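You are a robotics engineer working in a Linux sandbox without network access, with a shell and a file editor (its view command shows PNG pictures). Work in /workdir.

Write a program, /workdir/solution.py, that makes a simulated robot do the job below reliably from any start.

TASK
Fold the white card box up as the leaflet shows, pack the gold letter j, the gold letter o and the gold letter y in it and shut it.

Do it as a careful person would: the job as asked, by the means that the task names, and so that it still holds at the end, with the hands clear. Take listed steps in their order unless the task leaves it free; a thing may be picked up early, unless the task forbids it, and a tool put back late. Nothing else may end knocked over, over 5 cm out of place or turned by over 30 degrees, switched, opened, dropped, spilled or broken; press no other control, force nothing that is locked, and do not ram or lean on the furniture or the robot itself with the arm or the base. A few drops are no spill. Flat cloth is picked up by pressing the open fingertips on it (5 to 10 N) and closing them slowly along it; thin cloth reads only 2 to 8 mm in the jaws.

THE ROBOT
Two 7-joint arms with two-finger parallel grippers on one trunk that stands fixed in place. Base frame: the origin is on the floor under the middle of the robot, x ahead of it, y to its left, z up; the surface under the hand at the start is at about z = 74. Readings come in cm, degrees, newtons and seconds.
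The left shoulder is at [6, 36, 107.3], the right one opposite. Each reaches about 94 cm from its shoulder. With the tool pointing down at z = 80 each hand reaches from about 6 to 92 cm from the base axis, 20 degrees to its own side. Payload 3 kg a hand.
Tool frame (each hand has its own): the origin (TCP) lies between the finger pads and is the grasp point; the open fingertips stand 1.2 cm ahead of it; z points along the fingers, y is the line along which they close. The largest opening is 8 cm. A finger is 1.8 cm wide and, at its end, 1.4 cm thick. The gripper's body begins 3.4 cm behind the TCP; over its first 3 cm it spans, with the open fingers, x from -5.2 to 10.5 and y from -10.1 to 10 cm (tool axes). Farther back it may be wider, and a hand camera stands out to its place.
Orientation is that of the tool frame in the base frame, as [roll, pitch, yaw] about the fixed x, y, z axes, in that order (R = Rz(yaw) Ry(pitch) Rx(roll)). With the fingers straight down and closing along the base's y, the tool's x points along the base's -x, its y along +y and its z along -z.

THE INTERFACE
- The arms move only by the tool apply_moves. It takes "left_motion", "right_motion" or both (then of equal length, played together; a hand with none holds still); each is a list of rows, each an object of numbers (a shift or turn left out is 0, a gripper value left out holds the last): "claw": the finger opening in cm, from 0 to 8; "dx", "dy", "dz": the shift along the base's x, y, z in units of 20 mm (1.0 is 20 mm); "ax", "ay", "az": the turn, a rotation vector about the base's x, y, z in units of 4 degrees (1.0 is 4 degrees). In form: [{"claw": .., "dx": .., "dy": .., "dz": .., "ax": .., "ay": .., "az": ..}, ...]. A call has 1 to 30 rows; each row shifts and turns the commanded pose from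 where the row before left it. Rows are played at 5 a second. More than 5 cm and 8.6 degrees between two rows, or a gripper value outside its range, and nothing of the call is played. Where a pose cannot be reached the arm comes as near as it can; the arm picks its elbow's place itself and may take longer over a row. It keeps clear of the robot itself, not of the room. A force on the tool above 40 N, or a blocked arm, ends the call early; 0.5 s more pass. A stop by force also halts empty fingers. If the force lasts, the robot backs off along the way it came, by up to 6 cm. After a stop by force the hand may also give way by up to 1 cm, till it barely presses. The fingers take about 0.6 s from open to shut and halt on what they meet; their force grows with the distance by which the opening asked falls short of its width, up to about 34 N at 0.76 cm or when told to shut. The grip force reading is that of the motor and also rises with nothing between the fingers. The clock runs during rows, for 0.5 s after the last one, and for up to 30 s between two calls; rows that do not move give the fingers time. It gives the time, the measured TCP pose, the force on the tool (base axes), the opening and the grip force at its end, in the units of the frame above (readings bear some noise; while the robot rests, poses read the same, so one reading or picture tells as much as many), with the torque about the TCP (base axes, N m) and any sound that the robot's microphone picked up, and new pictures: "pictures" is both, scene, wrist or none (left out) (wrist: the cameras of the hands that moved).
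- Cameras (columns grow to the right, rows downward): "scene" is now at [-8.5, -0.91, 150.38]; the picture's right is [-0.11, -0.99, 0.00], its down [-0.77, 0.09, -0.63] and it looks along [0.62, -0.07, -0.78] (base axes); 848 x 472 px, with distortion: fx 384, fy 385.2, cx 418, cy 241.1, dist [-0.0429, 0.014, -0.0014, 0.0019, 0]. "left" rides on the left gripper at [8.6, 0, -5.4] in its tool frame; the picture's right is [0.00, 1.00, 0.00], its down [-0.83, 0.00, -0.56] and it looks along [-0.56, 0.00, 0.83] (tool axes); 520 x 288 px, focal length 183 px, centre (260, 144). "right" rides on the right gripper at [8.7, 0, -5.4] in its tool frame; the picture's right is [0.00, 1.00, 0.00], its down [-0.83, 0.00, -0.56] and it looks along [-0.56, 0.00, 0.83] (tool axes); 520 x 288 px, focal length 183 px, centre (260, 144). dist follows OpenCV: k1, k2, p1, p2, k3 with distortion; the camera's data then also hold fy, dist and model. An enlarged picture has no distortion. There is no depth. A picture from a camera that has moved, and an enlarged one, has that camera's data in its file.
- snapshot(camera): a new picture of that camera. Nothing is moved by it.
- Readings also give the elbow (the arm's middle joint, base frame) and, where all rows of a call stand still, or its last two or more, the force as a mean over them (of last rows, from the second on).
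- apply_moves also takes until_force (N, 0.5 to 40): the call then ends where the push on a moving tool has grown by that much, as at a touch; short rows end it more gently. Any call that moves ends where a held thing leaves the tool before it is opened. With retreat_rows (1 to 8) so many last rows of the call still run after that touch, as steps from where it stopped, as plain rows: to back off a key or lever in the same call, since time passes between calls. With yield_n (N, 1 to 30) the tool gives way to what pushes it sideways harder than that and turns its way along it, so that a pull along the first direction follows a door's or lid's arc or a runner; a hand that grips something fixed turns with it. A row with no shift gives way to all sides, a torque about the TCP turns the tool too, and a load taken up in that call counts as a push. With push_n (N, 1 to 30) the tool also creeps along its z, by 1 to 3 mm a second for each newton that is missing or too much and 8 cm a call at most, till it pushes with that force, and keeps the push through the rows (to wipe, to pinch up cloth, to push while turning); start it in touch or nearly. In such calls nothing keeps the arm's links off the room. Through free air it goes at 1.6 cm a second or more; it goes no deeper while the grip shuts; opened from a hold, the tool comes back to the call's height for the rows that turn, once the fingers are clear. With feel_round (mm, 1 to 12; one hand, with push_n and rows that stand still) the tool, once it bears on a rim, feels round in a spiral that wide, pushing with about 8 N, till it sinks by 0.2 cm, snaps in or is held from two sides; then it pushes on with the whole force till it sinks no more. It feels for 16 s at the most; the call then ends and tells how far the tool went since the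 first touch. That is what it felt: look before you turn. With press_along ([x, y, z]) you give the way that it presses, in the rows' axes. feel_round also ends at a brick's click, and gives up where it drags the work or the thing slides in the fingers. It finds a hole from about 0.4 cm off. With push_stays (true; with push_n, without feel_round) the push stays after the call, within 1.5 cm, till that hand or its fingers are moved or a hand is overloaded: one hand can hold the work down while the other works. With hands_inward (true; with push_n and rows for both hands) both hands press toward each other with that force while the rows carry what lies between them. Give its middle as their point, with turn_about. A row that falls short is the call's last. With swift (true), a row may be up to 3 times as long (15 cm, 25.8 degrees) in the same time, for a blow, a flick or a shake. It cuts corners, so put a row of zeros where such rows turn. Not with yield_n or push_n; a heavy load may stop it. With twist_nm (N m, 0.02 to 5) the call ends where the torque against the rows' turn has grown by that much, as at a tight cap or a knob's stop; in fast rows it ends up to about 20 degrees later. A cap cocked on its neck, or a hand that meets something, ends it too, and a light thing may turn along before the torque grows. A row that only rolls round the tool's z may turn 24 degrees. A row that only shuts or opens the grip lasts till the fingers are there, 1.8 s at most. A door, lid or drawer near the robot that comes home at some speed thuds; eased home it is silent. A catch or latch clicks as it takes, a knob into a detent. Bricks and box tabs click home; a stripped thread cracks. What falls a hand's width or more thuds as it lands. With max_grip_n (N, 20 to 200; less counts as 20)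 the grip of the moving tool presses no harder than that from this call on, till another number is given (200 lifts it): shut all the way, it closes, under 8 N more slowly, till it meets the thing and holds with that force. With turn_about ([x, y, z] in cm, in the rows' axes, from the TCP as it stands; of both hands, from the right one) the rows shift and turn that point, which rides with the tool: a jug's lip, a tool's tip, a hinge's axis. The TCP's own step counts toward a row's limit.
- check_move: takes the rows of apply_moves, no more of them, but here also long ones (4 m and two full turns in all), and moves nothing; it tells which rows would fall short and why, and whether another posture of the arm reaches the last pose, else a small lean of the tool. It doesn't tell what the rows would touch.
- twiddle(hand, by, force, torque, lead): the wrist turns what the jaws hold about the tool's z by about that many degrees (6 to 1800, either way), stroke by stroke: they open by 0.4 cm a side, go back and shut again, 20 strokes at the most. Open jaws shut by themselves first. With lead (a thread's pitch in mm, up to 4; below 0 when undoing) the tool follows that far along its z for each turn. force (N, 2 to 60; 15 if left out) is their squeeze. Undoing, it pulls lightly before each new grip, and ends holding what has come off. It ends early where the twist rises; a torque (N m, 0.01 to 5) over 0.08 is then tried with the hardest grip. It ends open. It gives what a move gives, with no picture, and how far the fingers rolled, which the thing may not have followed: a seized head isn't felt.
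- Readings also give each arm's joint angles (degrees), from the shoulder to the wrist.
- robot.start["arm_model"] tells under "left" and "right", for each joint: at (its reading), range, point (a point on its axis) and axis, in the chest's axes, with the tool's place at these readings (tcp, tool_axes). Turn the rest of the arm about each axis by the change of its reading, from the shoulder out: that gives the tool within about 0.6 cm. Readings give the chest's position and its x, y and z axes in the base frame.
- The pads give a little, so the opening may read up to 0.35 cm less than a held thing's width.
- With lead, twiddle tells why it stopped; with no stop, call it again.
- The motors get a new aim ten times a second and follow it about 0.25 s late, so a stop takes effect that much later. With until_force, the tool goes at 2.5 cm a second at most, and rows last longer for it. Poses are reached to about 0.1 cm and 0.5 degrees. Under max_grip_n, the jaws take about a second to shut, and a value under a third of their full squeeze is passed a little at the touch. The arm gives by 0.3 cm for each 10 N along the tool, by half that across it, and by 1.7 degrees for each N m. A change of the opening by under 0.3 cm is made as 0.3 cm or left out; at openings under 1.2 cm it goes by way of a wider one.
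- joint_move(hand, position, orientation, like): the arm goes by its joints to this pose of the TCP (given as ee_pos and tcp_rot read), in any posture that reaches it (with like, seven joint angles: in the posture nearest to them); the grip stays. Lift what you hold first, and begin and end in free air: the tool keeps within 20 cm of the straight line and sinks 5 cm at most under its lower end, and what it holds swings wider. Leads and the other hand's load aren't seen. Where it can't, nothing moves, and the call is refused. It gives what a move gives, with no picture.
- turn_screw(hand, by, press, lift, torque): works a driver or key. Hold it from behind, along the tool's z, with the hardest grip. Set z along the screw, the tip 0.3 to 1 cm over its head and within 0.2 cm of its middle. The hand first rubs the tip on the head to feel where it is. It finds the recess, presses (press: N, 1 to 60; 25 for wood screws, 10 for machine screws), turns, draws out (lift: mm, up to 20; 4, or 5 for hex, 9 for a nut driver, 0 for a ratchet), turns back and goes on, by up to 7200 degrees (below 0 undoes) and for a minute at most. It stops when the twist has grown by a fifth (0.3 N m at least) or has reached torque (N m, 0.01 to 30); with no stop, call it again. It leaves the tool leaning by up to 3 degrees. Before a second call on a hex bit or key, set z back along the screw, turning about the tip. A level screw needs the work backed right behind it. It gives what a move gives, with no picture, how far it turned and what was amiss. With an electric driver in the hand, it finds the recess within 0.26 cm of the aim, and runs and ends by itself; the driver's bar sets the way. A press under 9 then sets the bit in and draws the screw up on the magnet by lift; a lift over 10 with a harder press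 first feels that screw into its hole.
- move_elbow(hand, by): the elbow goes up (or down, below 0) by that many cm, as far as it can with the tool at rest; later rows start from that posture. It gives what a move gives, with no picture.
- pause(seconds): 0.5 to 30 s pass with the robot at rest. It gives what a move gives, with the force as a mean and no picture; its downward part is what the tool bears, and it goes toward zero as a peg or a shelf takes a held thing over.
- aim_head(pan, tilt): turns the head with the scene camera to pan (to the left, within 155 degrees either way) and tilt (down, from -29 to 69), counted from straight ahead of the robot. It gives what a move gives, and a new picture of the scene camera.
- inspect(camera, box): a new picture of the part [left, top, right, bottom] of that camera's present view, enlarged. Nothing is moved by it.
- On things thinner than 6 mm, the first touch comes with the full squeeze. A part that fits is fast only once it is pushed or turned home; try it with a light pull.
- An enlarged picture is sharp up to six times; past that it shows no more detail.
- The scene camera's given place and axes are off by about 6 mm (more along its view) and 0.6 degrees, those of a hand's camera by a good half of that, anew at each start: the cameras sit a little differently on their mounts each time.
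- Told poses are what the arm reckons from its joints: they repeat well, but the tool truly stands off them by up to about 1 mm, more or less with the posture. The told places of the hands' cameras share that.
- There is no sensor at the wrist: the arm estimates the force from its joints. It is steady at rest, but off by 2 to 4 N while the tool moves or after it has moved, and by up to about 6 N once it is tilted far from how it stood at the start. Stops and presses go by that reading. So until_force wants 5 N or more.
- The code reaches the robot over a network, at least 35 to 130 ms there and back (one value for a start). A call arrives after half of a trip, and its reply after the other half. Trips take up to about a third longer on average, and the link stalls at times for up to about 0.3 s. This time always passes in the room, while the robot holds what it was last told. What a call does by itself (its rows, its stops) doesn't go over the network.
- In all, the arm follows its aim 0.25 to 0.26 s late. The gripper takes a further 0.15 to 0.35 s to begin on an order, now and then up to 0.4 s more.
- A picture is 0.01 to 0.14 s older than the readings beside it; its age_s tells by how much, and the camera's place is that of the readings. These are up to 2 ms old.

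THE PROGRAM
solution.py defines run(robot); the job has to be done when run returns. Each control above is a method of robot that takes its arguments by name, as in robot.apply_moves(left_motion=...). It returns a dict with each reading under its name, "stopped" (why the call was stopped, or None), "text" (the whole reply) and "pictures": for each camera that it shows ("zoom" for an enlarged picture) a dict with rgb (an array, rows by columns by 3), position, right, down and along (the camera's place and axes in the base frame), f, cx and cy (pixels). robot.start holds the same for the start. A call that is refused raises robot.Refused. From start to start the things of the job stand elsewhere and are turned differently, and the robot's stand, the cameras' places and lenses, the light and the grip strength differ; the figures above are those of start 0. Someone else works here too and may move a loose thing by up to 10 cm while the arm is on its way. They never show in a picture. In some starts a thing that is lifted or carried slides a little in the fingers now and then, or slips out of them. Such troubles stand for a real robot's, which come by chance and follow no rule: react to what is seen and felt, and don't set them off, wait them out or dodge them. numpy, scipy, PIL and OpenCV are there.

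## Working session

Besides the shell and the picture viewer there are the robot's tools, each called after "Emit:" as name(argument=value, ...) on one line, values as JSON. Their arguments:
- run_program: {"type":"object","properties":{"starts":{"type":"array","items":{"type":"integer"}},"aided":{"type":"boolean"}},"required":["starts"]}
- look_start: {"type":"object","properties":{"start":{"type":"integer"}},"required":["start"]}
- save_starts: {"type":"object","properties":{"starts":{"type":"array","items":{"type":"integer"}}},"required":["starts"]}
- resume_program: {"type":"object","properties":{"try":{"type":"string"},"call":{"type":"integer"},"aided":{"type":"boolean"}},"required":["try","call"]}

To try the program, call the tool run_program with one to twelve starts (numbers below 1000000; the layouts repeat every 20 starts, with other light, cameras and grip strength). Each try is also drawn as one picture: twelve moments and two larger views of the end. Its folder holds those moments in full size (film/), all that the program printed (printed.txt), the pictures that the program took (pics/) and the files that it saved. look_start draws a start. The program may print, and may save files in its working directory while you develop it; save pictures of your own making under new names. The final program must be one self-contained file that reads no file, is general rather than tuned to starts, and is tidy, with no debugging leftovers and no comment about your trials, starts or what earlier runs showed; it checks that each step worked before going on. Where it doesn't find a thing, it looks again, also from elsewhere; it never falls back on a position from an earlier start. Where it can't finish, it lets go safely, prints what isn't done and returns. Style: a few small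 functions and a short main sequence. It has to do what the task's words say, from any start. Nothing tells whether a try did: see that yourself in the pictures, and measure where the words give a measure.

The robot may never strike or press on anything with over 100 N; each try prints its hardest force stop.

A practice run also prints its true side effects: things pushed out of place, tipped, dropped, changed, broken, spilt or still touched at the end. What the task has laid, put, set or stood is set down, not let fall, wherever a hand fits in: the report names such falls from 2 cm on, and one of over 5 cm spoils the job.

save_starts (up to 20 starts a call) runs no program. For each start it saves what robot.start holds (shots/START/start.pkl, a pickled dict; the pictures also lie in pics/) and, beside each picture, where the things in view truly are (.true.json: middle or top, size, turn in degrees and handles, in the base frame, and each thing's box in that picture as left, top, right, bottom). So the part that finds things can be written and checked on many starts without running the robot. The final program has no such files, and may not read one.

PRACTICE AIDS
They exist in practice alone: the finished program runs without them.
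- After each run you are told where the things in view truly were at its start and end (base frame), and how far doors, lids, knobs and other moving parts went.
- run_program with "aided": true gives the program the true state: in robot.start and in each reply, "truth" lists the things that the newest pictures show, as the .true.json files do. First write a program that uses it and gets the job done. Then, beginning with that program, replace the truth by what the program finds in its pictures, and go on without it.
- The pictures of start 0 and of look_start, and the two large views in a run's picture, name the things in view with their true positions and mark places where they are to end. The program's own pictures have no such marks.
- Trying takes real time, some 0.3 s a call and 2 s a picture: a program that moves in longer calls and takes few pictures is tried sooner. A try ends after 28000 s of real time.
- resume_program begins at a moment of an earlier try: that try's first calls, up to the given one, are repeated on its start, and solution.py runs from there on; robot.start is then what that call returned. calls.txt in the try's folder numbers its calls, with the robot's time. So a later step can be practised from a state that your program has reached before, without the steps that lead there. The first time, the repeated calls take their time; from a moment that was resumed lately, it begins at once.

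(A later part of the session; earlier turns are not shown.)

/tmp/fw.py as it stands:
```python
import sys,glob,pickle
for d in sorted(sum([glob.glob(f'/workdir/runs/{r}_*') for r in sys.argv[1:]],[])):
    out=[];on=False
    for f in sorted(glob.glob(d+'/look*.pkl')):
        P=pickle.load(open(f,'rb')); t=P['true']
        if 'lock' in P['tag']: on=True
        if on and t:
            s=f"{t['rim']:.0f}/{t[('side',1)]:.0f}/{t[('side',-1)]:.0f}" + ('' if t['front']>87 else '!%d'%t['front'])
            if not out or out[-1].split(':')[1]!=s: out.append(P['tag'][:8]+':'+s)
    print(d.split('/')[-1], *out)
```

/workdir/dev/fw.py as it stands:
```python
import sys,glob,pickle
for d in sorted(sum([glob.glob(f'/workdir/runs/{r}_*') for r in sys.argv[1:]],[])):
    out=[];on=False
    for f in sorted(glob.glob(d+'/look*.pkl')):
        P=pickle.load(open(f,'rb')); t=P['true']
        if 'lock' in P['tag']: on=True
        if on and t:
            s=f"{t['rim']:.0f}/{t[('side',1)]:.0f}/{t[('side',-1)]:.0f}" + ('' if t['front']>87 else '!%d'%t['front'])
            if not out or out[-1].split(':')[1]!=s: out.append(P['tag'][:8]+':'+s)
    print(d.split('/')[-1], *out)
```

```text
truly, at the start (base frame, cm): white card box middle [68.0, -19.8, 75.3], turned -174.0 degrees; gold letter j middle [82.9, 12.5, 76.0], turned -110.0 degrees; white card box inside top [68.0, -19.9, 75.5], turned -174.0 degrees; gold letter o middle [67.8, 4.3, 76.0], turned 161.0 degrees; gold letter y middle [51.9, 0.1, 76.0], turned -76.0 degrees; white card box right side middle [56.7, -21.0, 75.3], turned to -0.0 degrees (shut 90.0, open 0.0); white card box right front ear middle [55.6, -10.3, 75.3], turned to -0.0 degrees (shut 90.0, open 0.0); white card box right back ear middle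 [57.9, -31.7, 75.3], turned to 0.0 degrees (shut 90.0, open 0.0); white card box front wall middle [66.8, -9.0, 75.3], turned to -0.0 degrees (shut 90.0, open 0.0); white card box back wall middle [69.1, -30.5, 75.3], turned to -0.0 degrees (shut 90.0, open 0.0); white card box wall top middle [66.5, -6.0, 75.3], turned to -0.0 degrees (shut 90.0, open 0.0); white card box right lid wing middle [60.1, -42.2, 75.3], turned to 0.0 degrees (shut 90.0, open 0.0); white card box inner wall middle [66.1, -3.1, 75.3], turned to -0.0 degrees (shut 90.0, open 0.0); white card box lid middle [70.2, -40.8, 75.3], turned to 0.0 degrees (shut 90.0, open 0.0); white card box left side middle [79.2, -18.5, 75.3], turned to -0.0 degrees (shut 90.0, open 0.0); packing board middle [79.0, -21.3, 74.6], turned -84.0 degrees
truly, at the end (base frame, cm): white card box wall top middle [60.4, -6.2, 80.7], turned to 87.2 degrees (shut 90.0, open 0.0); white card box front wall middle [60.5, -5.9, 78.0], turned to 89.5 degrees (shut 90.0, open 0.0); white card box inner wall middle [60.4, -6.6, 78.1], turned to 92.0 degrees (shut 90.0, open 0.0); white card box lid middle [58.9, -14.7, 80.3], turned to 94.7 degrees (shut 90.0, open 0.0); white card box right side middle [50.5, -12.4, 78.0], turned to 89.7 degrees (shut 90.0, open 0.0); white card box left side middle [67.5, -15.5, 78.0], turned to 90.2 degrees (shut 90.0, open 0.0); white card box back wall middle [57.6, -22.1, 78.0], turned to 87.7 degrees (shut 90.0, open 0.0); packing board middle [79.1, -21.3, 74.6], turned -84.0 degrees; box leaflet middle [94.6, -19.6, 88.5], turned -84.0 degrees; red t-shirt middle [86.0, 32.5, 77.6], its own corners (two of the hem, then the upper outer ends) [[85.6, 40.4, 74.5], [86.4, 33.2, 74.5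], [76.2, 27.6, 74.5], [93.7, 38.0, 74.5]], the middle of its top edge [83.7, 24.1, 74.9], 20% lying open
truly, parts that move: white card box right side turns from 90 (shut) to 0 (open) degrees: -0 at the start, -1.2 to 143.4 on the way, 89.7 at the end; white card box right front ear turns from 90 (shut) to 0 (open) degrees: -0 at the start, -15.1 to 151.3 on the way, 89.6 at the end; white card box right back ear turns from 90 (shut) to 0 (open) degrees: 0 at the start, -15.6 to 159.2 on the way, 89.5 at the end; white card box front wall turns from 90 (shut) to 0 (open) degrees: -0 at the start, -0.1 to 90.5 on the way, 89.5 at the end; white card box back wall turns from 90 (shut) to 0 (open) degrees: -0 at the start, -0.2 to 90.6 on the way, 87.7 at the end; white card box wall top turns from 90 (shut) to 0 (open) degrees: -0 at the start, -0.4 to 98 on the way, 87.2 at the end; white card box right lid wing turns from 90 (shut) to 0 (open) degrees: 0 at the start, 0 to 150.9 on the way, 88.1 at the end; white card box inner wall turns from 90 (shut) to 0 (open) degrees: -0 at the start, -2.3 to 102 on the way, 92 at the end

start 152: the program ran to its end; ended at 934 s after 377 calls; force stops 0; side effects: none; picture: runs/085_start152/film.png
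truly, at the start (base frame, cm): white card box middle [43.1, -17.3, 75.3], turned -180.0 degrees; gold letter j middle [62.0, 9.6, 76.0], turned -70.0 degrees; white card box inside top [43.1, -17.5, 75.5], turned -180.0 degrees; gold letter o middle [52.8, 8.9, 76.0], turned -25.0 degrees; gold letter y middle [32.3, 12.4, 76.0], turned 42.0 degrees; white card box back wall middle [43.1, -28.1, 75.3], turned to -0.0 degrees (shut 90.0, open 0.0); white card box left back ear middle [54.4, -28.1, 75.3], turned to 0.0 degrees (shut 90.0, open 0.0); red t-shirt middle [66.0, 32.5, 77.6], its own corners (two of the hem, then the upper outer ends) [[65.6, 40.4, 74.5], [66.4, 33.2, 74.5], [56.2, 27.6, 74.5], [73.7, 38.0, 74.5]], the middle of its top edge [63.7, 24.1, 74.9], 20% lying open; white card box lid middle [43.1, -38.4, 75.3], turned to 0.0 degrees (shut 90.0, open 0.0); white card box left lid wing middle [53.4, -38.8, 75.3], turned to 0.0 degrees (shut 90.0, open 0.0); shirt basket middle [65.1, 32.8, 78.0], turned -180.0 degrees; packing board middle [53.9, -20.0, 74.6], turned -90.0 degrees; white card box right back ear middle [31.8, -28.1, 75.3], turned to 0.0 degrees (shut 90.0, open 0.0); white card box left side middle [54.4, -17.3, 75.3], turned to -0.0 degrees (shut 90.0, open 0.0); box leaflet middle [69.6, -20.0, 88.5], turned -90.0 degrees; white card box right lid wing middle [32.9, -38.8, 75.3], turned to 0.0 degrees (shut 90.0, open 0.0)
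truly, at the end (base frame, cm): white card box wall top middle [41.2, -10.7, 80.7], turned to 85.6 degrees (shut 90.0, open 0.0); white card box front wall middle [41.2, -10.4, 78.0], turned to 89.5 degrees (shut 90.0, open 0.0); white card box inner wall middle [41.2, -11.1, 78.1], turned to 93.6 degrees (shut 90.0, open 0.0); white card box lid flap middle [41.3, -11.6, 77.8], turned to 85.1 degrees (shut 90.0, open 0.0); white card box lid middle [41.9, -19.3, 80.3], turned to 94.7 degrees (shut 90.0, open 0.0); white card box left side middle [50.5, -17.8, 78.0], turned to 90.0 degrees (shut 90.0, open 0.0); white card box right lid wing middle [33.9, -19.7, 78.3], turned to 96.3 degrees (shut 90.0, open 0.0); white card box right side middle [33.2, -19.3, 78.0], turned to 89.7 degrees (shut 90.0, open 0.0); white card box back wall middle [42.5, -26.8, 78.0], turned to 87.8 degrees (shut 90.0, open 0.0); packing board middle [53.9, -20.1, 74.6], turned -90.0 degrees; box leaflet middle [69.6, -20.0, 88.5], turned -90.0 degrees
truly, parts that move: white card box back wall turns from 90 (shut) to 0 (open) degrees: -0 at the start, -2.4 to 90.6 on the way, 87.8 at the end; white card box left back ear turns from 90 (shut) to 0 (open) degrees: 0 at the start, -21.9 to 155.9 on the way, 89.5 at the end; white card box lid turns from 90 (shut) to 0 (open) degrees: 0 at the start, -3.1 to 94.7 on the way, 94.7 at the end; white card box left lid wing turns from 90 (shut) to 0 (open) degrees: 0 at the start, 0 to 160.7 on the way, 93.7 at the end; white card box right back ear turns from 90 (shut) to 0 (open) degrees: 0 at the start, -19.6 to 159.6 on the way, 89.6 at the end; white card box left side turns from 90 (shut) to 0 (open) degrees: -0 at the start, -0 to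 145.8 on the way, 90 at the end; white card box right lid wing turns from 90 (shut) to 0 (open) degrees: 0 at the start, 0 to 165.5 on the way, 96.3 at the end; white card box inner wall turns from 90 (shut) to 0 (open) degrees: -0 at the start, -5.5 to 104.1 on the way, 93.6 at the end

start 155: the program ran to its end; ended at 902 s after 372 calls; force stops 0; side effects: none; picture: runs/085_start155/film.png
truly, at the start (base frame, cm): white card box middle [47.0, -5.7, 75.3], turned 174.0 degrees; gold letter j middle [60.8, 18.8, 76.0], turned -147.0 degrees; white card box inside top [47.0, -5.9, 75.5], turned 174.0 degrees; gold letter o middle [49.7, 17.6, 76.0], turned -141.0 degrees; gold letter y middle [38.1, 22.5, 76.0], turned 47.0 degrees; box leaflet middle [73.1, -10.9, 88.5], turned -96.0 degrees; white card box left back ear middle [57.2, -17.5, 75.3], turned to 0.0 degrees (shut 90.0, open 0.0); white card box left side middle [58.3, -6.8, 75.3], turned to -0.0 degrees (shut 90.0, open 0.0); packing board middle [57.5, -9.4, 74.6], turned -96.0 degrees; white card box inner wall middle [48.6, 11.0, 75.3], turned to -0.0 degrees (shut 90.0, open 0.0); white card box left lid wing middle [55.1, -28.1, 75.3], turned to 0.0 degrees (shut 90.0, open 0.0); white card box wall top middle [48.3, 8.0, 75.3], turned to -0.0 degrees (shut 90.0, open 0.0); white card box back wall middle [45.9, -16.5, 75.3], turned to -0.0 degrees (shut 90.0, open 0.0); white card box front wall middle [48.0, 5.1, 75.3], turned to -0.0 degrees (shut 90.0, open 0.0); red t-shirt middle [66.0, 42.5, 77.6], its own corners (two of the hem, then the upper outer ends) [[65.6, 50.4, 74.5], [66.4, 43.2, 74.5], [56.2, 37.6, 74.5], [73.7, 48.0, 74.5]], the middle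 of its top edge [63.7, 34.1, 74.9], 20% lying open; white card box left front ear middle [59.3, 3.9, 75.3], turned to -0.0 degrees (shut 90.0, open 0.0)
truly, at the end (base frame, cm): white card box wall top middle [47.0, 1.2, 80.7], turned to 85.3 degrees (shut 90.0, open 0.0); white card box front wall middle [47.0, 1.5, 78.0], turned to 89.5 degrees (shut 90.0, open 0.0); white card box inner wall middle [46.9, 0.8, 78.1], turned to 93.9 degrees (shut 90.0, open 0.0); white card box lid middle [46.2, -7.4, 80.3], turned to 94.7 degrees (shut 90.0, open 0.0); white card box left side middle [54.9, -7.4, 78.0], turned to 90.2 degrees (shut 90.0, open 0.0); white card box right lid wing middle [38.1, -6.4, 78.3], turned to 91.7 degrees (shut 90.0, open 0.0); white card box right side middle [37.7, -5.9, 78.0], turned to 89.7 degrees (shut 90.0, open 0.0); white card box back wall middle [45.5, -14.9, 78.0], turned to 87.8 degrees (shut 90.0, open 0.0); packing board middle [57.5, -9.5, 74.6], turned -96.0 degrees; box leaflet middle [73.1, -11.0, 88.5], turned -96.0 degrees; red t-shirt middle [66.0, 42.5, 77.6], its own corners (two of the hem, then the upper outer ends) [[65.6, 50.4, 74.5], [66.4, 43.2, 74.5], [56.2, 37.6, 74.5], [73.7, 48.0, 74.5]], the middle of its top edge [63.7, 34.1, 74.9], 20% lying open; shirt basket middle [65.1, 42.8, 78.0], turned 180.0 degrees
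truly, parts that move: white card box left back ear turns from 90 (shut) to 0 (open) degrees: 0 at the start, -19.1 to 155.5 on the way, 89.5 at the end; white card box left side turns from 90 (shut) to 0 (open) degrees: -0 at the start, -0 to 144.7 on the way, 90.2 at the end; white card box inner wall turns from 90 (shut) to 0 (open) degrees: -0 at the start, -3.7 to 108.6 on the way, 93.9 at the end; white card box left lid wing turns from 90 (shut) to 0 (open) degrees: 0 at the start, 0 to 159.7 on the way, 92.6 at the end; white card box wall top turns from 90 (shut) to 0 (open) degrees: -0 at the start, -0.5 to 97.8 on the way, 85.3 at the end; white card box back wall turns from 90 (shut) to 0 (open) degrees: -0 at the start, -2.3 to 90.5 on the way, 87.8 at the end; white card box front wall turns from 90 (shut) to 0 (open) degrees: -0 at the start, -0.1 to 90.5 on the way, 89.5 at the end; white card box left front ear turns from 90 (shut) to 0 (open) degrees: -0 at the start, -18.8 to 147.5 on the way, 89.6 at the end

start 150: the program ran to its end; ended at 930 s after 378 calls; force stops 1, the hardest at 40 N; side effects: none; picture: runs/085_start150/film.png
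truly, at the start (base frame, cm): white card box middle [68.0, -19.8, 75.3], turned -174.0 degrees; gold letter j middle [82.9, 12.5, 76.0], turned -110.0 degrees; white card box inside top [68.0, -19.9, 75.5], turned -174.0 degrees; gold letter o middle [67.8, 4.3, 76.0], turned 161.0 degrees; gold letter y middle [51.9, 0.1, 76.0], turned -76.0 degrees; white card box right back ear middle [57.9, -31.7, 75.3], turned to 0.0 degrees (shut 90.0, open 0.0); white card box right side middle [56.7, -21.0, 75.3], turned to -0.0 degrees (shut 90.0, open 0.0); white card box right lid wing middle [60.1, -42.2, 75.3], turned to 0.0 degrees (shut 90.0, open 0.0); white card box back wall middle [69.1, -30.5, 75.3], turned to -0.0 degrees (shut 90.0, open 0.0); white card box right front ear middle [55.6, -10.3, 75.3], turned to -0.0 degrees (shut 90.0, open 0.0); white card box inner wall middle [66.1, -3.1, 75.3], turned to -0.0 degrees (shut 90.0, open 0.0); white card box lid middle [70.2, -40.8, 75.3], turned to 0.0 degrees (shut 90.0, open 0.0); white card box wall top middle [66.5, -6.0, 75.3], turned to -0.0 degrees (shut 90.0, open 0.0); white card box front wall middle [66.8, -9.0, 75.3], turned to -0.0 degrees (shut 90.0, open 0.0); white card box lid flap middle [71.3, -50.6, 75.3], turned to 0.0 degrees (shut 90.0, open 0.0)
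truly, at the end (base frame, cm): white card box wall top middle [59.8, -6.7, 80.7], turned to 83.9 degrees (shut 90.0, open 0.0); white card box front wall middle [59.9, -6.4, 78.0], turned to 89.5 degrees (shut 90.0, open 0.0); white card box inner wall middle [59.8, -7.1, 78.1], turned to 95.3 degrees (shut 90.0, open 0.0); white card box lid middle [58.5, -15.1, 80.3], turned to 94.7 degrees (shut 90.0, open 0.0); white card box right side middle [50.0, -13.1, 78.0], turned to 89.7 degrees (shut 90.0, open 0.0); white card box left side middle [67.1, -15.8, 78.0], turned to 90.4 degrees (shut 90.0, open 0.0); white card box back wall middle [57.3, -22.6, 78.0], turned to 87.8 degrees (shut 90.0, open 0.0); packing board middle [79.1, -21.3, 74.6], turned -84.0 degrees; box leaflet middle [94.7, -19.6, 88.5], turned -84.0 degrees
truly, parts that move: white card box right back ear turns from 90 (shut) to 0 (open) degrees: 0 at the start, -14.5 to 159.5 on the way, 89.6 at the end; white card box right side turns from 90 (shut) to 0 (open) degrees: -0 at the start, -1.4 to 143 on the way, 89.7 at the end; white card box right lid wing turns from 90 (shut) to 0 (open) degrees: 0 at the start, 0 to 160.8 on the way, 93.3 at the end; white card box back wall turns from 90 (shut) to 0 (open) degrees: -0 at the start, -2.2 to 90.6 on the way, 87.8 at the end; white card box right front ear turns from 90 (shut) to 0 (open) degrees: -0 at the start, -14.3 to 150.7 on the way, 89.6 at the end; white card box inner wall turns from 90 (shut) to 0 (open) degrees: -0 at the start, -3.3 to 109.3 on the way, 95.3 at the end; white card box lid turns from 90 (shut) to 0 (open) degrees: 0 at the start, -2.8 to 94.7 on the way, 94.7 at the end; white card box wall top turns from 90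 (shut) to 0 (open) degrees: -0 at the start, -0.5 to 97.8 on the way, 83.9 at the end

start 156: the program ran to its end; ended at 904 s after 370 calls; force stops 0; side effects: none; picture: runs/085_start156/film.png
truly, at the start (base frame, cm): white card box middle [67.6, -10.0, 75.3], turned 180.0 degrees; gold letter j middle [79.9, 16.2, 76.0], turned -40.0 degrees; white card box inside top [67.6, -10.2, 75.5], turned 180.0 degrees; gold letter o middle [70.6, 13.9, 76.0], turned -45.0 degrees; gold letter y middle [54.8, 11.4, 76.0], turned -55.0 degrees; white card box right back ear middle [56.2, -20.7, 75.3], turned to 0.0 degrees (shut 90.0, open 0.0); white card box right lid wing middle [57.2, -31.4, 75.3], turned to 0.0 degrees (shut 90.0, open 0.0); white card box back wall middle [67.5, -20.8, 75.3], turned to -0.0 degrees (shut 90.0, open 0.0); white card box lid middle [67.5, -31.1, 75.3], turned to 0.0 degrees (shut 90.0, open 0.0); white card box right side middle [56.3, -9.9, 75.3], turned to -0.0 degrees (shut 90.0, open 0.0); white card box lid flap middle [67.4, -41.0, 75.3], turned to 0.0 degrees (shut 90.0, open 0.0); white card box left lid wing middle [77.7, -31.5, 75.3], turned to 0.0 degrees (shut 90.0, open 0.0); white card box left back ear middle [78.8, -20.8, 75.3], turned to 0.0 degrees (shut 90.0, open 0.0); packing board middle [78.4, -12.8, 74.6], turned -90.0 degrees; white card box left side middle [78.9, -10.1, 75.3], turned to -0.0 degrees (shut 90.0, open 0.0); white card box right front ear middle [56.4, 0.8, 75.3], turned to -0.0 degrees (shut 90.0, open 0.0)
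truly, at the end (base frame, cm): white card box wall top middle [63.3, -2.5, 80.7], turned to 87.9 degrees (shut 90.0, open 0.0); white card box front wall middle [63.3, -2.2, 78.0], turned to 89.5 degrees (shut 90.0, open 0.0); white card box inner wall middle [63.3, -2.9, 78.1], turned to 91.4 degrees (shut 90.0, open 0.0); white card box lid middle [62.5, -11.0, 80.3], turned to 94.7 degrees (shut 90.0, open 0.0); white card box right side middle [53.9, -9.5, 78.0], turned to 89.7 degrees (shut 90.0, open 0.0); white card box left side middle [71.2, -11.1, 78.0], turned to 90.4 degrees (shut 90.0, open 0.0); white card box back wall middle [61.8, -18.5, 78.0], turned to 87.8 degrees (shut 90.0, open 0.0); packing board middle [78.5, -12.8, 74.6], turned -90.0 degrees; box leaflet middle [94.1, -12.9, 88.5], turned -90.0 degrees
truly, parts that move: white card box right back ear turns from 90 (shut) to 0 (open) degrees: 0 at the start, -13.9 to 158.5 on the way, 89.6 at the end; white card box right lid wing turns from 90 (shut) to 0 (open) degrees: 0 at the start, 0 to 157.1 on the way, 91.2 at the end; white card box back wall turns from 90 (shut) to 0 (open) degrees: -0 at the start, -2.2 to 90.5 on the way, 87.8 at the end; white card box lid turns from 90 (shut) to 0 (open) degrees: 0 at the start, -2.9 to 94.7 on the way, 94.7 at the end; white card box right side turns from 90 (shut) to 0 (open) degrees: -0 at the start, -2 to 142.7 on the way, 89.7 at the end; white card box lid flap turns from 90 (shut) to 0 (open) degrees: 0 at the start, -10.3 to 114.8 on the way, 85.1 at the end; white card box left lid wing turns from 90 (shut) to 0 (open) degrees: 0 at the start, 0 to 162 on the way, 94.1 at the end; white card box left back ear turns from 90 (shut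) to 0 (open) degrees: 0 at the start, -18.4 to 155.1 on the way, 89.5 at the end

start 143: the program ran to its end; ended at 871 s after 356 calls; force stops 0; side effects: none; picture: runs/085_start143/film.png
truly, at the start (base frame, cm): white card box middle [62.8, -24.3, 75.3], turned -176.0 degrees; gold letter j middle [74.5, 3.3, 76.0], turned -164.0 degrees; white card box inside top [62.8, -24.4, 75.5], turned -176.0 degrees; gold letter o middle [82.1, 9.2, 76.0], turned -3.0 degrees; gold letter y middle [52.4, 8.1, 76.0], turned 74.0 degrees; white card box right back ear middle [52.3, -35.8, 75.3], turned to 0.0 degrees (shut 90.0, open 0.0); white card box right side middle [51.5, -25.1, 75.3], turned to 0.0 degrees (shut 90.0, open 0.0); white card box back wall middle [63.6, -35.1, 75.3], turned to -0.0 degrees (shut 90.0, open 0.0); white card box right lid wing middle [54.1, -46.4, 75.3], turned to 0.0 degrees (shut 90.0, open 0.0); white card box lid middle [64.3, -45.3, 75.3], turned to -0.0 degrees (shut 90.0, open 0.0); white card box inner wall middle [61.6, -7.6, 75.3], turned to 0.0 degrees (shut 90.0, open 0.0); white card box right front ear middle [50.8, -14.3, 75.3], turned to -0.0 degrees (shut 90.0, open 0.0); white card box left back ear middle [74.8, -34.2, 75.3], turned to 0.0 degrees (shut 90.0, open 0.0); white card box front wall middle [62.0, -13.5, 75.3], turned to -0.0 degrees (shut 90.0, open 0.0); white card box left side middle [74.1, -23.5, 75.3], turned to -0.0 degrees (shut 90.0, open 0.0); white card box wall top middle [61.8, -10.5, 75.3], turned to -0.0 degrees (shut 90.0, open 0.0)
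truly, at the end (base frame, cm): white card box wall top middle [54.5, -10.6, 80.7], turned to 86.3 degrees (shut 90.0, open 0.0); white card box front wall middle [54.5, -10.3, 78.0], turned to 89.5 degrees (shut 90.0, open 0.0); white card box inner wall middle [54.5, -11.0, 78.1], turned to 92.9 degrees (shut 90.0, open 0.0); white card box lid flap middle [54.5, -11.4, 77.8], turned to 85.0 degrees (shut 90.0, open 0.0); white card box lid middle [54.4, -19.2, 80.3], turned to 94.7 degrees (shut 90.0, open 0.0); white card box right side middle [45.8, -18.4, 78.0], turned to 89.7 degrees (shut 90.0, open 0.0); white card box left side middle [63.1, -18.5, 78.0], turned to 90.4 degrees (shut 90.0, open 0.0); white card box back wall middle [54.4, -26.7, 78.0], turned to 87.7 degrees (shut 90.0, open 0.0); packing board middle [74.6, -16.8, 74.6], turned -88.0 degrees; box leaflet middle [90.3, -16.2, 88.5], turned -88.0 degrees
truly, parts that move: white card box right back ear turns from 90 (shut) to 0 (open) degrees: 0 at the start, -14.4 to 157.8 on the way, 89.5 at the end; white card box right side turns from 90 (shut) to 0 (open) degrees: 0 at the start, -1.5 to 142.9 on the way, 89.7 at the end; white card box back wall turns from 90 (shut) to 0 (open) degrees: -0 at the start, -0.2 to 90.6 on the way, 87.7 at the end; white card box right lid wing turns from 90 (shut) to 0 (open) degrees: 0 at the start, 0 to 149.7 on the way, 88.1 at the end; white card box lid turns from 90 (shut) to 0 (open) degrees: -0 at the start, -1 to 94.8 on the way, 94.7 at the end; white card box inner wall turns from 90 (shut) to 0 (open) degrees: 0 at the start, -4.1 to 108.1 on the way, 92.9 at the end; white card box right front ear turns from 90 (shut) to 0 (open) degrees: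 -0 at the start, -14.1 to 153.1 on the way, 89.6 at the end; white card box left back ear turns from 90 (shut) to 0 (open) degrees: 0 at the start, -18 to 156.1 on the way, 89.5 at the end

start 153: the program ran to its end; ended at 854 s after 350 calls; force stops 0; side effects: none; picture: runs/085_start153/film.png
truly, at the start (base frame, cm): white card box middle [61.3, -21.1, 75.3], turned 177.0 degrees; gold letter j middle [77.6, 2.7, 76.0], turned -60.0 degrees; white card box inside top [61.2, -21.2, 75.5], turned 177.0 degrees; gold letter o middle [62.0, 2.2, 76.0], turned -30.0 degrees; gold letter y middle [49.9, 2.1, 76.0], turned 151.0 degrees; white card box right back ear middle [49.4, -31.2, 75.3], turned to 0.0 degrees (shut 90.0, open 0.0); white card box right lid wing middle [49.9, -42.0, 75.3], turned to 0.0 degrees (shut 90.0, open 0.0); white card box back wall middle [60.7, -31.9, 75.3], turned to -0.0 degrees (shut 90.0, open 0.0); white card box right side middle [50.0, -20.5, 75.3], turned to -0.0 degrees (shut 90.0, open 0.0); white card box lid middle [60.1, -42.2, 75.3], turned to 0.0 degrees (shut 90.0, open 0.0); white card box left back ear middle [72.0, -32.4, 75.3], turned to 0.0 degrees (shut 90.0, open 0.0); white card box lid flap middle [59.6, -52.0, 75.3], turned to 0.0 degrees (shut 90.0, open 0.0); white card box right front ear middle [50.5, -9.7, 75.3], turned to -0.0 degrees (shut 90.0, open 0.0); white card box left lid wing middle [70.3, -43.1, 75.3], turned to 0.0 degrees (shut 90.0, open 0.0); packing board middle [71.9, -24.3, 74.6], turned -93.0 degrees; white card box left side middle [72.6, -21.7, 75.3], turned to -0.0 degrees (shut 90.0, open 0.0)
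truly, at the end (base frame, cm): white card box wall top middle [54.2, -10.9, 80.7], turned to 86.1 degrees (shut 90.0, open 0.0); white card box front wall middle [54.2, -10.6, 78.0], turned to 89.5 degrees (shut 90.0, open 0.0); white card box inner wall middle [54.2, -11.3, 78.1], turned to 93.1 degrees (shut 90.0, open 0.0); white card box lid flap middle [54.2, -11.8, 77.8], turned to 85.1 degrees (shut 90.0, open 0.0); white card box lid middle [54.4, -19.5, 80.3], turned to 94.7 degrees (shut 90.0, open 0.0); white card box left side middle [63.0, -18.6, 78.0], turned to 90.3 degrees (shut 90.0, open 0.0); white card box right side middle [45.7, -18.9, 78.0], turned to 89.7 degrees (shut 90.0, open 0.0); white card box back wall middle [54.5, -27.1, 78.0], turned to 87.7 degrees (shut 90.0, open 0.0); packing board middle [72.0, -24.4, 74.6], turned -93.0 degrees; box leaflet middle [87.6, -25.2, 88.5], turned -93.0 degrees
truly, parts that move: white card box right back ear turns from 90 (shut) to 0 (open) degrees: 0 at the start, -20.2 to 155.6 on the way, 89.5 at the end; white card box right lid wing turns from 90 (shut) to 0 (open) degrees: 0 at the start, 0 to 152.6 on the way, 88.3 at the end; white card box back wall turns from 90 (shut) to 0 (open) degrees: -0 at the start, -2.4 to 90.5 on the way, 87.7 at the end; white card box right side turns from 90 (shut) to 0 (open) degrees: -0 at the start, -2.6 to 145.1 on the way, 89.7 at the end; white card box lid turns from 90 (shut) to 0 (open) degrees: 0 at the start, -4.1 to 94.7 on the way, 94.7 at the end; white card box left back ear turns from 90 (shut) to 0 (open) degrees: 0 at the start, -18.5 to 155.2 on the way, 89.5 at the end; white card box lid flap turns from 90 (shut) to 0 (open) degrees: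 0 at the start, -10.8 to 115.1 on the way, 85.1 at the end; white card box right front ear turns from 90 (shut) to 0 (open) degrees: -0 at the start, -20 to 153.6 on the way, 89.6 at the end

start 146: the program ran to its end; ended at 931 s after 383 calls; force stops 0; side effects: none; picture: runs/085_start146/film.png
truly, at the start (base frame, cm): white card box middle [44.9, -10.7, 75.3], turned 176.0 degrees; gold letter j middle [61.5, 16.8, 76.0], turned -103.0 degrees; white card box inside top [44.9, -10.9, 75.5], turned 176.0 degrees; gold letter o middle [46.4, 19.4, 76.0], turned 61.0 degrees; gold letter y middle [36.9, 17.2, 76.0], turned -87.0 degrees; box leaflet middle [71.2, -15.0, 88.5], turned -94.0 degrees; white card box left back ear middle [55.5, -22.1, 75.3], turned to 0.0 degrees (shut 90.0, open 0.0); white card box left lid wing middle [53.8, -32.8, 75.3], turned to 0.0 degrees (shut 90.0, open 0.0); packing board middle [55.5, -14.0, 74.6], turned -94.0 degrees; white card box left side middle [56.2, -11.4, 75.3], turned to -0.0 degrees (shut 90.0, open 0.0); white card box back wall middle [44.2, -21.5, 75.3], turned to -0.0 degrees (shut 90.0, open 0.0); white card box lid middle [43.6, -31.8, 75.3], turned to 0.0 degrees (shut 90.0, open 0.0); white card box lid flap middle [43.0, -41.6, 75.3], turned to 0.0 degrees (shut 90.0, open 0.0); white card box left front ear middle [56.8, -0.7, 75.3], turned to -0.0 degrees (shut 90.0, open 0.0); white card box right back ear middle [33.0, -20.7, 75.3], turned to 0.0 degrees (shut 90.0, open 0.0); white card box inner wall middle [45.9, 6.0, 75.3], turned to -0.0 degrees (shut 90.0, open 0.0)
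truly, at the end (base frame, cm): white card box wall top middle [44.3, -4.1, 80.7], turned to 83.3 degrees (shut 90.0, open 0.0); white card box front wall middle [44.3, -3.8, 78.0], turned to 89.5 degrees (shut 90.0, open 0.0); white card box inner wall middle [44.3, -4.5, 78.1], turned to 95.9 degrees (shut 90.0, open 0.0); white card box lid flap middle [44.3, -5.0, 77.9], turned to 85.6 degrees (shut 90.0, open 0.0); white card box lid middle [44.3, -12.7, 80.4], turned to 94.2 degrees (shut 90.0, open 0.0); white card box right lid wing middle [36.3, -12.4, 78.3], turned to 95.2 degrees (shut 90.0, open 0.0); white card box left side middle [52.9, -12.0, 78.0], turned to 89.8 degrees (shut 90.0, open 0.0); white card box right side middle [35.6, -12.0, 78.0], turned to 89.6 degrees (shut 90.0, open 0.0); white card box back wall middle [44.3, -20.3, 78.0], turned to 87.8 degrees (shut 90.0, open 0.0); packing board middle [55.5, -14.1, 74.6], turned -94.0 degrees; box leaflet middle [71.2, -15.1, 88.5], turned -94.0 degrees
truly, parts that move: white card box left back ear turns from 90 (shut) to 0 (open) degrees: 0 at the start, -22.7 to 155.6 on the way, 89.5 at the end; white card box left lid wing turns from 90 (shut) to 0 (open) degrees: 0 at the start, 0 to 162.5 on the way, 94.8 at the end; white card box left side turns from 90 (shut) to 0 (open) degrees: -0 at the start, -0 to 146.1 on the way, 89.8 at the end; white card box back wall turns from 90 (shut) to 0 (open) degrees: -0 at the start, -2.4 to 90.7 on the way, 87.8 at the end; white card box lid turns from 90 (shut) to 0 (open) degrees: 0 at the start, -2.8 to 94.2 on the way, 94.2 at the end; white card box lid flap turns from 90 (shut) to 0 (open) degrees: 0 at the start, -9.5 to 115.3 on the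 way, 85.6 at the end; white card box left front ear turns from 90 (shut) to 0 (open) degrees: -0 at the start, -22.4 to 149.4 on the way, 89.6 at the end; white card box right back ear turns from 90 (shut) to 0 (open) degrees: 0 at the start, -18.1 to 159.4 on the way, 89.6 at the end

start 158: the program ran to its end; ended at 891 s after 361 calls; force stops 0; side effects: none; picture: runs/085_start158/film.png
truly, at the start (base frame, cm): white card box middle [48.3, -16.4, 75.3], turned -177.0 degrees; gold letter j middle [67.4, 15.5, 76.0], turned 178.0 degrees; white card box inside top [48.3, -16.6, 75.5], turned -177.0 degrees; gold letter o middle [59.4, 8.5, 76.0], turned 80.0 degrees; gold letter y middle [36.2, 3.8, 76.0], turned -52.0 degrees; white card box left back ear middle [60.1, -26.5, 75.3], turned to 0.0 degrees (shut 90.0, open 0.0); white card box left lid wing middle [59.6, -37.3, 75.3], turned to 0.0 degrees (shut 90.0, open 0.0); white card box back wall middle [48.8, -27.2, 75.3], turned to -0.0 degrees (shut 90.0, open 0.0); white card box lid middle [49.4, -37.5, 75.3], turned to 0.0 degrees (shut 90.0, open 0.0); white card box left side middle [59.6, -15.8, 75.3], turned to -0.0 degrees (shut 90.0, open 0.0); white card box lid flap middle [49.9, -47.3, 75.3], turned to 0.0 degrees (shut 90.0, open 0.0); red t-shirt middle [71.0, 37.5, 77.6], its own corners (two of the hem, then the upper outer ends) [[70.6, 45.4, 74.5], [71.4, 38.2, 74.5], [61.2, 32.6, 74.5], [78.7, 43.0, 74.5]], the middle of its top edge [68.7, 29.1, 74.9], 20% lying open; white card box right lid wing middle [39.2, -38.4, 75.3], turned to 0.0 degrees (shut 90.0, open 0.0); box leaflet middle [75.9, -13.4, 88.5], turned -88.0 degrees; white card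 box right back ear middle [37.5, -27.8, 75.3], turned to 0.0 degrees (shut 90.0, open 0.0); packing board middle [60.3, -14.1, 74.6], turned -88.0 degrees
truly, at the end (base frame, cm): white card box wall top middle [47.4, -10.7, 80.7], turned to 84.3 degrees (shut 90.0, open 0.0); white card box front wall middle [47.4, -10.4, 78.0], turned to 89.5 degrees (shut 90.0, open 0.0); white card box inner wall middle [47.5, -11.1, 78.1], turned to 94.8 degrees (shut 90.0, open 0.0); white card box lid flap middle [47.5, -11.6, 77.8], turned to 85.3 degrees (shut 90.0, open 0.0); white card box lid middle [48.4, -19.2, 80.3], turned to 94.5 degrees (shut 90.0, open 0.0); white card box left side middle [57.0, -17.5, 78.0], turned to 89.8 degrees (shut 90.0, open 0.0); white card box right lid wing middle [40.2, -19.9, 78.3], turned to 88.8 degrees (shut 90.0, open 0.0); white card box right side middle [39.7, -19.5, 78.0], turned to 89.7 degrees (shut 90.0, open 0.0); packing board middle [60.3, -14.1, 74.6], turned -88.0 degrees; white card box back wall middle [49.3, -26.7, 78.0], turned to 87.9 degrees (shut 90.0, open 0.0); box leaflet middle [76.0, -13.5, 88.5], turned -88.0 degrees
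truly, parts that move: white card box left back ear turns from 90 (shut) to 0 (open) degrees: 0 at the start, -23.1 to 156.9 on the way, 89.5 at the end; white card box left lid wing turns from 90 (shut) to 0 (open) degrees: 0 at the start, 0 to 149.8 on the way, 88.1 at the end; white card box back wall turns from 90 (shut) to 0 (open) degrees: -0 at the start, -0.4 to 90.6 on the way, 87.9 at the end; white card box lid turns from 90 (shut) to 0 (open) degrees: 0 at the start, -1.1 to 94.5 on the way, 94.5 at the end; white card box left side turns from 90 (shut) to 0 (open) degrees: -0 at the start, -0 to 146.2 on the way, 89.8 at the end; white card box lid flap turns from 90 (shut) to 0 (open) degrees: 0 at the start, -12.5 to 113.2 on the way, 85.3 at the end; white card box right lid wing turns from 90 (shut) to 0 (open) degrees: 0 at the start, 0 to 153.7 on the way, 88.8 at the end; white card box right back ear turns from 90 (shut) to 0 (open) degrees: 0 at the start, -19.1 to 160.7 on the way, 89.8 at the end
```

```bash
cd /workdir; cat src/*.py > dev/good_085.py; python3 dev/fw.py 085 | sed -E 's/ [a-z_]+:([0-9]+)\/[0-9]+\/[0-9]+/ \1/g' | cut -c1-100; for r in runs/085_*; do echo $r $(grep -m1 "lift_inner" $r/log.txt | cut -d' ' -f6-7) '|' $(grep shut_lid $r/log.txt | head -1| cut -d' ' -f4,9-14) '|' $(grep "^While" $r/log.txt | cut -c7-90 | tr '\n' ';'); done; for r in runs/085_*; do echo $r $(grep -E "^[0-9]+ [joy] .*grip" $r/log.txt | awk '{print $2,$5,$6}' | tr '\n' ';'); done
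```

```text
085_start110 92 91 90 89 88 87
085_start124 92 91 90 89 88 87
085_start131 93 92 91 90 89 88 87 86
085_start138 90 89 88 87 86 85 84 84
085_start143 92 91 90 89 88 87 87 86 86
085_start146 90 89 88 87 86 85 84 83 83
085_start150 91 90 89 88 87 86 85 85 84 84
085_start152 93 92 91 90 89 88 87 86 86 86
085_start153 93 92 91 89 88 87 86
085_start155 93 92 90 89 88 87 86 85
085_start156 92 91 90 89 88 88 88
085_start158 92 91 90 89 88 87 86 85 84 84 84
runs/085_start110 rim=29 inner=5 | a90 mv -0.0,0.1,0 err 0.09 0.04 -0.1 | packing the letter y: stopped in row 6 (left hand): the force on the tool passed its;
runs/085_start124 rim=30 inner=5 | a34 mv 0.3,0.0,-0 err -0.03 0.01 0.6 | packing the letter j: the fingers missed it;packing the letter j: the hand met something on its way down;
runs/085_start131 rim=29 inner=6 | a85 mv -0.0,0.2,0 err 0.01 -0.06 -0.5 | packing the letter o: the fingers missed it;packing the letter o: it slid in the fingers;packing the letter y: it slipped out of the fingers;
runs/085_start138 rim=29 inner=6 | a68 mv 0.2,0.0,0 err -0.04 -0.09 -0.6 | packing the letter j: it slid in the fingers;
runs/085_start143 rim=31 inner=2 | a105 mv 0.2,0.2,0 err -0.03 -0.06 -0.7 |
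runs/085_start146 rim=31 inner=4 | a125 mv 0.2,0.1,-0 err -0.07 0.06 -0.1 | packing the letter y: the fingers missed it;
runs/085_start150 rim=31 inner=4 | a115 mv -0.0,0.5,-0 err 0.05 0.11 -0.0 | trying to shut lid: stopped in row 19 (left hand): the force on the tool passed its ;
runs/085_start152 rim=29 inner=6 | a70 mv 0.1,0.1,0 err -0.06 0.09 -0.3 | trying to crease wing: stopped in row 12 (right hand): the arm was blocked (arm near;
runs/085_start153 rim=30 inner=4 | a61 mv 0.1,0.1,0 err -0.01 -0.12 0.2 |
runs/085_start155 rim=32 inner=2 | a94 mv 0.2,0.1,-0 err -0.11 -0.07 -0.3 | packing the letter y: it slid in the fingers;
runs/085_start156 rim=32 inner=3 | a47 mv 0.1,-0.0,1 err -0.13 -0.04 -0.4 |
runs/085_start158 rim=30 inner=2 | a85 mv 0.2,0.2,0 err -0.02 -0.10 -0.4 | packing the letter o: the hand met something on its way down;
runs/085_start110 j -2.4,3.6,1.2,268 t0;o -1.5,-3.6,1.2,273 t0;y 4.2,-0.5,1.2,180 t0;
runs/085_start124 j -2.2,3.5,1.2,270 t0;o -1.1,-3.6,1.2,86 t0;y 4.6,-0.5,1.2,1 t0;
runs/085_start131 j -1.8,3.4,1.1,270 t0;o -1.4,-3.5,1.1,99 t0;y 4.4,-0.2,1.1,180 t0;
runs/085_start138 j -1.9,3.9,1.1,270 t0;o -1.5,-4.1,1.1,274 t0;y 4.7,-0.4,1.1,360 t0;
runs/085_start143 j -2.0,3.5,1.1,270 t0;o -1.0,-3.7,1.1,93 t0;y 4.5,-0.2,1.1,180 t0;
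runs/085_start146 j -1.9,3.4,1.1,267 t0;o -1.2,-3.7,1.1,274 t0;y 4.2,-0.1,1.1,360 t0;
runs/085_start150 j -2.4,3.6,1.1,269 t0;o -1.6,-3.7,1.1,272 t0;y 5.0,-0.3,1.1,182 t0;
runs/085_start152 j -2.2,3.3,1.1,266 t0;o -1.5,-3.7,1.1,92 t0;y 4.6,0.0,1.1,180 t0;
runs/085_start153 j -2.1,3.6,1.1,268 t0;o -1.5,-3.6,1.1,94 t0;y 4.6,-0.6,1.1,180 t0;
runs/085_start155 j -2.0,3.5,1.1,270 t0;o -1.2,-3.6,1.1,90 t0;y 4.6,-0.1,1.1,180 t0;
runs/085_start156 j -2.3,3.6,1.2,270 t0;o -1.9,-4.0,1.2,89 t0;y 4.3,-0.2,1.2,1 t0;
runs/085_start158 j -2.1,3.5,1.1,269 t0;o -1.5,-3.7,1.1,274 t0;y 4.5,-0.5,1.1,0 t0;
```

```bash
cd /workdir; grep -B4 -A2 "^While" runs/085_start110/log.txt | cut -c1-230; grep -n "F\[[ -]*[0-9]* *[-0-9]* *[2-9][0-9]\]" runs/085_start110/trace.txt | grep -v "pin\|crease\|hold_side\|ear\|take_flap\|fold_wing" | cut -c1-170| tail -3; echo; grep -A3 "^While" runs/085_start150/log.txt | cut -c1-260; grep "press_front\|swing_lid\|shut_lid\|back_off" runs/085_start150/trace.txt | tail -n +5 | cut -c1-200 | head -24; echo; grep -B3 -A3 "slipped out" runs/085_start131/log.txt | cut -c1-250; echo; grep -A1 "^While" runs/085_start152/log.txt | cut -c1-330
```

```text
310 o 5.6,19.7,348 true 5.5,19.8,0.9,171 t0 yaw-99
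319 o -1.5,-3.7,288 true -1.5,-3.6,1.2,273 t0 yaw-90 grip 3.5/6.1
320 y -9.2,13.0,291 true -9.4,12.8,0.9,294 t0 yaw-90
321 y -9.3,12.7,294 true -9.4,12.8,0.9,294 t0 yaw-159
While packing the letter y: stopped in row 6 (left hand): the force on the tool passed its limit at 40 N (the readings are from after the stop); the commanded pose is now the measured one
327 t797 look a350 back=28 lid=3 mv 0.0,-0.0,0 err -0.02 0.03 -0.4 rim:80/87 inner:100/92 eNf:84/90 pick_letter:1128 stopped in row 6 (left hand): the force on the tool passed its
328 y None true -9.4,12.7,0.9,294 t0 yaw-90

While trying to shut lid: stopped in row 19 (left hand): the force on the tool passed its limit at 40 N (the readings are from after the stop); the commanded pose is now the measured one
358 t874 shut_lid a115 back=45 lid=20 back=45 lid=20 mv -0.0,0.5,-0 err 0.05 0.11 -0.0 flap:57/65 eNf:85/90 swing_lid_over:931 stopped in row 19 (left hand): the force on the tool passed it search 0.1,-0.1,0
378 t930 shut_lid a106 back=88 lid=95 back=88 lid=95 mv 0.0,0.1,0 err 0.06 0.05 -0.2 flap:60/85 rF12@shut_lid:958
341 press_front:782 l [59.9  -6.15 85.72] F[ 0  0 -1] g7.89/0.0 q[-32  87  74 104 -54  35 -51] B 58.4 -15.2 -9.0 83.9 -0.7
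342 press_front:783 l [59.93 -6.17 82.48] F[ 1  2 -1] g7.89/0.1 q[-30  84  68 104 -48  30 -56] B 58.4 -15.2 -9.0 83.9 -0.7
343 press_front:783 l [60.03 -6.12 81.48] F[2 2 0] g7.89/0.0 q[-29  85  68 103 -48  29 -57] B 58.4 -15.2 -9.0 83.9 -0.7
344 press_front:784 l [60.1  -6.   81.15] F[ 0  5 14] g7.89/0.0 q[-29  86  67 103 -48  28 -58] B 58.4 -15.2 -9.0 83.9 -0.7
345 swing_lid_over:928 r [ 56.15 -42.61  82.52] F[-2 -2  1] g7.97/0.1 q[-97  83  72 127 -49  50 -75] B 58.4 -15.3 -9.0 83.9 -0.7
346 swing_lid_over:929 r [ 58.89 -25.01  93.15] F[-2 -4 -1] g7.97/0.0 q[-81  75  81 132 -49  39 -53] B 58.4 -15.3 -9.0 83.9 6.4
347 swing_lid_over:930 r [ 58.93 -25.16  82.76] F[-1 -4  0] g7.97/0.1 q[-76  79  68 129 -56  31 -57] B 58.4 -15.3 -9.0 83.9 4.4
348 swing_lid_over:931 r [ 59.53 -21.75  84.56] F[-1 -2  2] g7.96/0.0 q[-71  78  70 129 -56  30 -52] B 58.4 -15.4 -9.0 83.9 45.1
349 back_off:428 r [ 59.54 -21.78  84.57] F[-2 -3  2] g7.96/0.0 q[-71  78  70 129 -56  30 -52] B 58.4 -15.4 -9.0 83.9 44.8
350 back_off:429 r [ 58.7  -26.7   89.41] F[-2 -1 -1] g7.97/0.1 q[-81  76  77 132 -51  37 -56] B 58.4 -15.4 -9.0 83.8 27.2
351 back_off:428 l [60.36 -5.76 80.73] F[0 2 4] g7.85/0.1 q[-29  86  67 102 -48  28 -59] B 58.4 -15.4 -9.0 83.8 27.2
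352 back_off:429 l [61.12 -0.54 85.18] F[ 0  0 -2] g7.89/0.0 q[-38  82  71 109 -45  33 -60] B 58.5 -15.0 -9.0 83.8 26.5
359 press_front:782 l [60.01 -5.7  85.78] F[-1  2 -2] g7.89/0.1 q[-34  92  76 104 -60  38 -48] B 58.5 -14.7 -9.0 83.8 19.9
360 press_front:783 l [60.08 -5.66 82.59] F[ 1  1 -1] g7.89/0.0 q[-32  89  71 103 -54  32 -53] B 58.5 -14.7 -9.0 83.8 19.9
361 press_front:783 l [60.03 -5.66 81.56] F[ 2  1 -2] g7.89/0.2 q[-30  84  67 104 -46  28 -58] B 58.5 -14.7 -9.0 83.8 19.9
362 press_front:784 l [60.13 -5.56 81.27] F[-1  5 14] g7.89/0.1 q[-30  85  67 104 -46  28 -59] B 58.5 -14.7 -9.0 83.8 19.9
363 swing_lid_over:928 r [ 56.2  -42.12  82.38] F[-1 -2  0] g7.97/0.0 q[-97  83  72 128 -50  49 -74] B 58.5 -14.7 -9.0 83.8 19.9
364 swing_lid_over:929 r [ 59.03 -24.45  92.94] F[ 0 -3  1] g7.97/0.1 q[-80  75  81 132 -50  38 -51] B 58.5 -14.7 -9.0 83.8 26.9
365 swing_lid_over:930 r [ 58.97 -24.62  82.65] F[-1 -3  0] g7.97/0.0 q[-75  80  68 129 -57  31 -55] B 58.5 -14.8 -9.0 83.8 26.9
366 swing_lid_over:931 r [ 59.97 -17.81  86.02] F[ 0 -1  1] g7.97/0.0 q[-60  65  70 126 -59  34 -31] B 58.5 -14.8 -9.0 83.8 55.7
367 swing_lid_over:931 r [ 55.65 -20.34  84.24] F[ 1 -4  0] g7.96/0.1 q[-59  48  63 137 -38  19  38] B 58.5 -14.8 -9.0 83.8 55.6
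368 shut_lid:949 l [60.44 -1.69 82.6 ] F[ 1 -1 -2] g7.89/0.0 q[-35  82  68 108 -45  30 -60] B 58.6 -14.8 -9.0 83.9 55.8
369 shut_lid:952 l [60.57 -1.86 90.69] F[ 1 -1  0] g7.89/0.1 q[-31  64  71 107 -45  42 -46] B 58.6 -14.6 -9.0 83.9 55.2
370 shut_lid:953 r [ 55.79 -19.6   82.7 ] F[-2 -2  2] g7.97/0.3 q[-56  49  59 136 -38  17  39] B 58.7 -14.1 -9.0 83.9 65.4

359 o -1.4,-3.8,288 true -1.4,-3.5,1.1,99 t0 yaw-90 grip 4.79/6.0
360 y -9.2,28.6,219 true -9.3,28.7,0.8,220 t0 yaw-90
361 y -9.3,28.7,219 true -9.3,28.7,0.8,220 t0 yaw-231
While packing the letter y: it slipped out of the fingers
370 t906 look a326 back=25 lid=7 mv 0.0,-0.0,0 err -0.04 -0.10 -0.2 rim:80/86 inner:100/93 pick_letter:1128 stopped in row 5 (left hand): the held thing left the tool; th grip 1.04/6.0
371 y None true -9.5,28.9,0.8,219 t0 yaw-90
372 y -9.3,28.8,219 true -9.5,28.9,0.8,219 t0 yaw-90

While trying to crease wing: stopped in row 12 (right hand): the arm was blocked (arm near the robot's body); the commanded pose is now the measured one
284 t676 crease_wing a366 back=1 lid=-1 wN=54 mv 0.2,-0.0,0 err -0.05 0.01 0.3 rim:80/86 inner:100/93 crease_wing:890 stopped in row 12 (right hand): the arm was blocked (arm near 
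```

```bash
cd /workdir; grep -E "^32[0-6] " runs/085_start110/trace.txt | cut -c1-150; sed -n 1125,1129p solution.py; grep -E "^(28[0-3]|27[6-9]) " runs/085_start152/trace.txt | cut -c1-150; sed -n 889,890p solution.py | cut -c1-130; grep -h "held thing" runs/08[45]_*/log.txt | grep -o "[a-z_]*:[0-9]* stopped in row [0-9]* ([a-z]* hand): the held" | awk '{print $1}' | sort | uniq -c
```

```text
320 picture_from:1090 l [ 66.6   17.07 101.19] F[ 1 -1  1] g8.01/0.3 q[-40  59  86  97 -68  91 -46] B 59.0 -14.2 -10.0 87.1 2.7
321 picture_from:1090 l [5.048e+01 5.000e-02 8.540e+01] F[ 0 -1  1] g8.01/0.0 q[-31  75  81 116 -80  76 -86] B 59.0 -14.2 -10.0 87.1 2.7
322 pick_letter:1125 l [50.39 -0.36 77.36] F[ 0 -1  7] g2.99/0.1 q[-28  80  73 114 -88  70 -82] B 59.0 -14.2 -10.0 87.2 2.7
323 pick_letter:1128 l [50.35 -0.42 77.4 ] F[ 0 -1  1] g1.09/1.7 q[-28  80  73 114 -88  70 -82] B 59.0 -14.2 -10.0 87.3 2.7
324 set_down:1159 l [50.35 -0.43 77.4 ] F[ 0 -1  0] g2.3/0.0 q[-28  80  73 114 -88  70 -82] B 59.0 -14.2 -10.0 87.3 2.7
325 set_down:1160 l [50.29 -0.39 86.16] F[-1 -1 -1] g2.3/0.0 q[-31  75  82 117 -80  76 -83] B 59.0 -14.2 -10.0 87.3 2.7
326 park:495 l [50.3  -0.38 87.09] F[-1 -2 -1] g2.3/0.0 q[-32  74  83 117 -79  76 -83] B 59.0 -14.2 -10.0 87.3 2.7
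    hand.go(pose.up(4), pose, step=0.5, until_force=8)
    if hand.pose().at[2] > pose.at[2] + 0.4:
        raise Trouble('the hand met something on its way down')
    hand.go(pose.opened(max(SQUEEZED * grasp[3] - 0.15, 1.05)), hold=10, max_grip_n=20)
    if not holds_letter(hand):
276 back_off:428 r [ 34.82 -42.55  81.28] F[-1  1 -1] g7.99/0.0 q[-110    8   88  169  -40   19  -76] B 41.8 -18.2 4.0 86.9 -0.7
277 back_off:429 r [ 35.52 -42.25  88.29] F[ 0  0 -1] g7.99/0.0 q[-139   32  117  167  -49   45  -70] B 41.8 -18.2 4.0 86.9 -0.7
278 back_off:428 l [ 37.02 -10.59  78.69] F[-1  1  2] g2.93/0.0 q[ -9  68  70 121 -93  67 -65] B 41.8 -18.2 4.0 86.1 -0.7
279 back_off:429 l [ 35.64 -10.62  85.52] F[-1  0  0] g2.93/0.1 q[-12  64  78 124 -86  70 -66] B 41.8 -18.2 4.0 86.1 -0.7
280 park:495 l [ 35.72 -10.62  87.21] F[-2  1  0] g2.93/0.0 q[-13  62  80 124 -84  71 -67] B 41.8 -18.2 4.0 86.1 -0.7
281 park:496 l [40.79 -4.28 97.21] F[-1 -1  1] g7.99/0.0 q[-36  60  93 128 -65  66   4] r [ 43.38 -43.07 100.14] F[0 0 0] g7.99/0.0 q[-133   43  120  
    slopes = np.linspace(bench.angle('back', 'lid') + 8, 0, 5)
    hand.go(at(5, slopes[0], 8, 6).up(8), *[at(5, slope, 8, 6).up(0.8) for slope in slopes], step=2)
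      3 carry_letter:1144
      5 carry_letter:1145
      1 lock_front_wall:720
      1 lock_front_wall:721
      1 lock_front_wall:722
      2 lock_front_wall:724
     15 pick_letter:1128
     13 pick_letter:1129
      2 stroke:714
```

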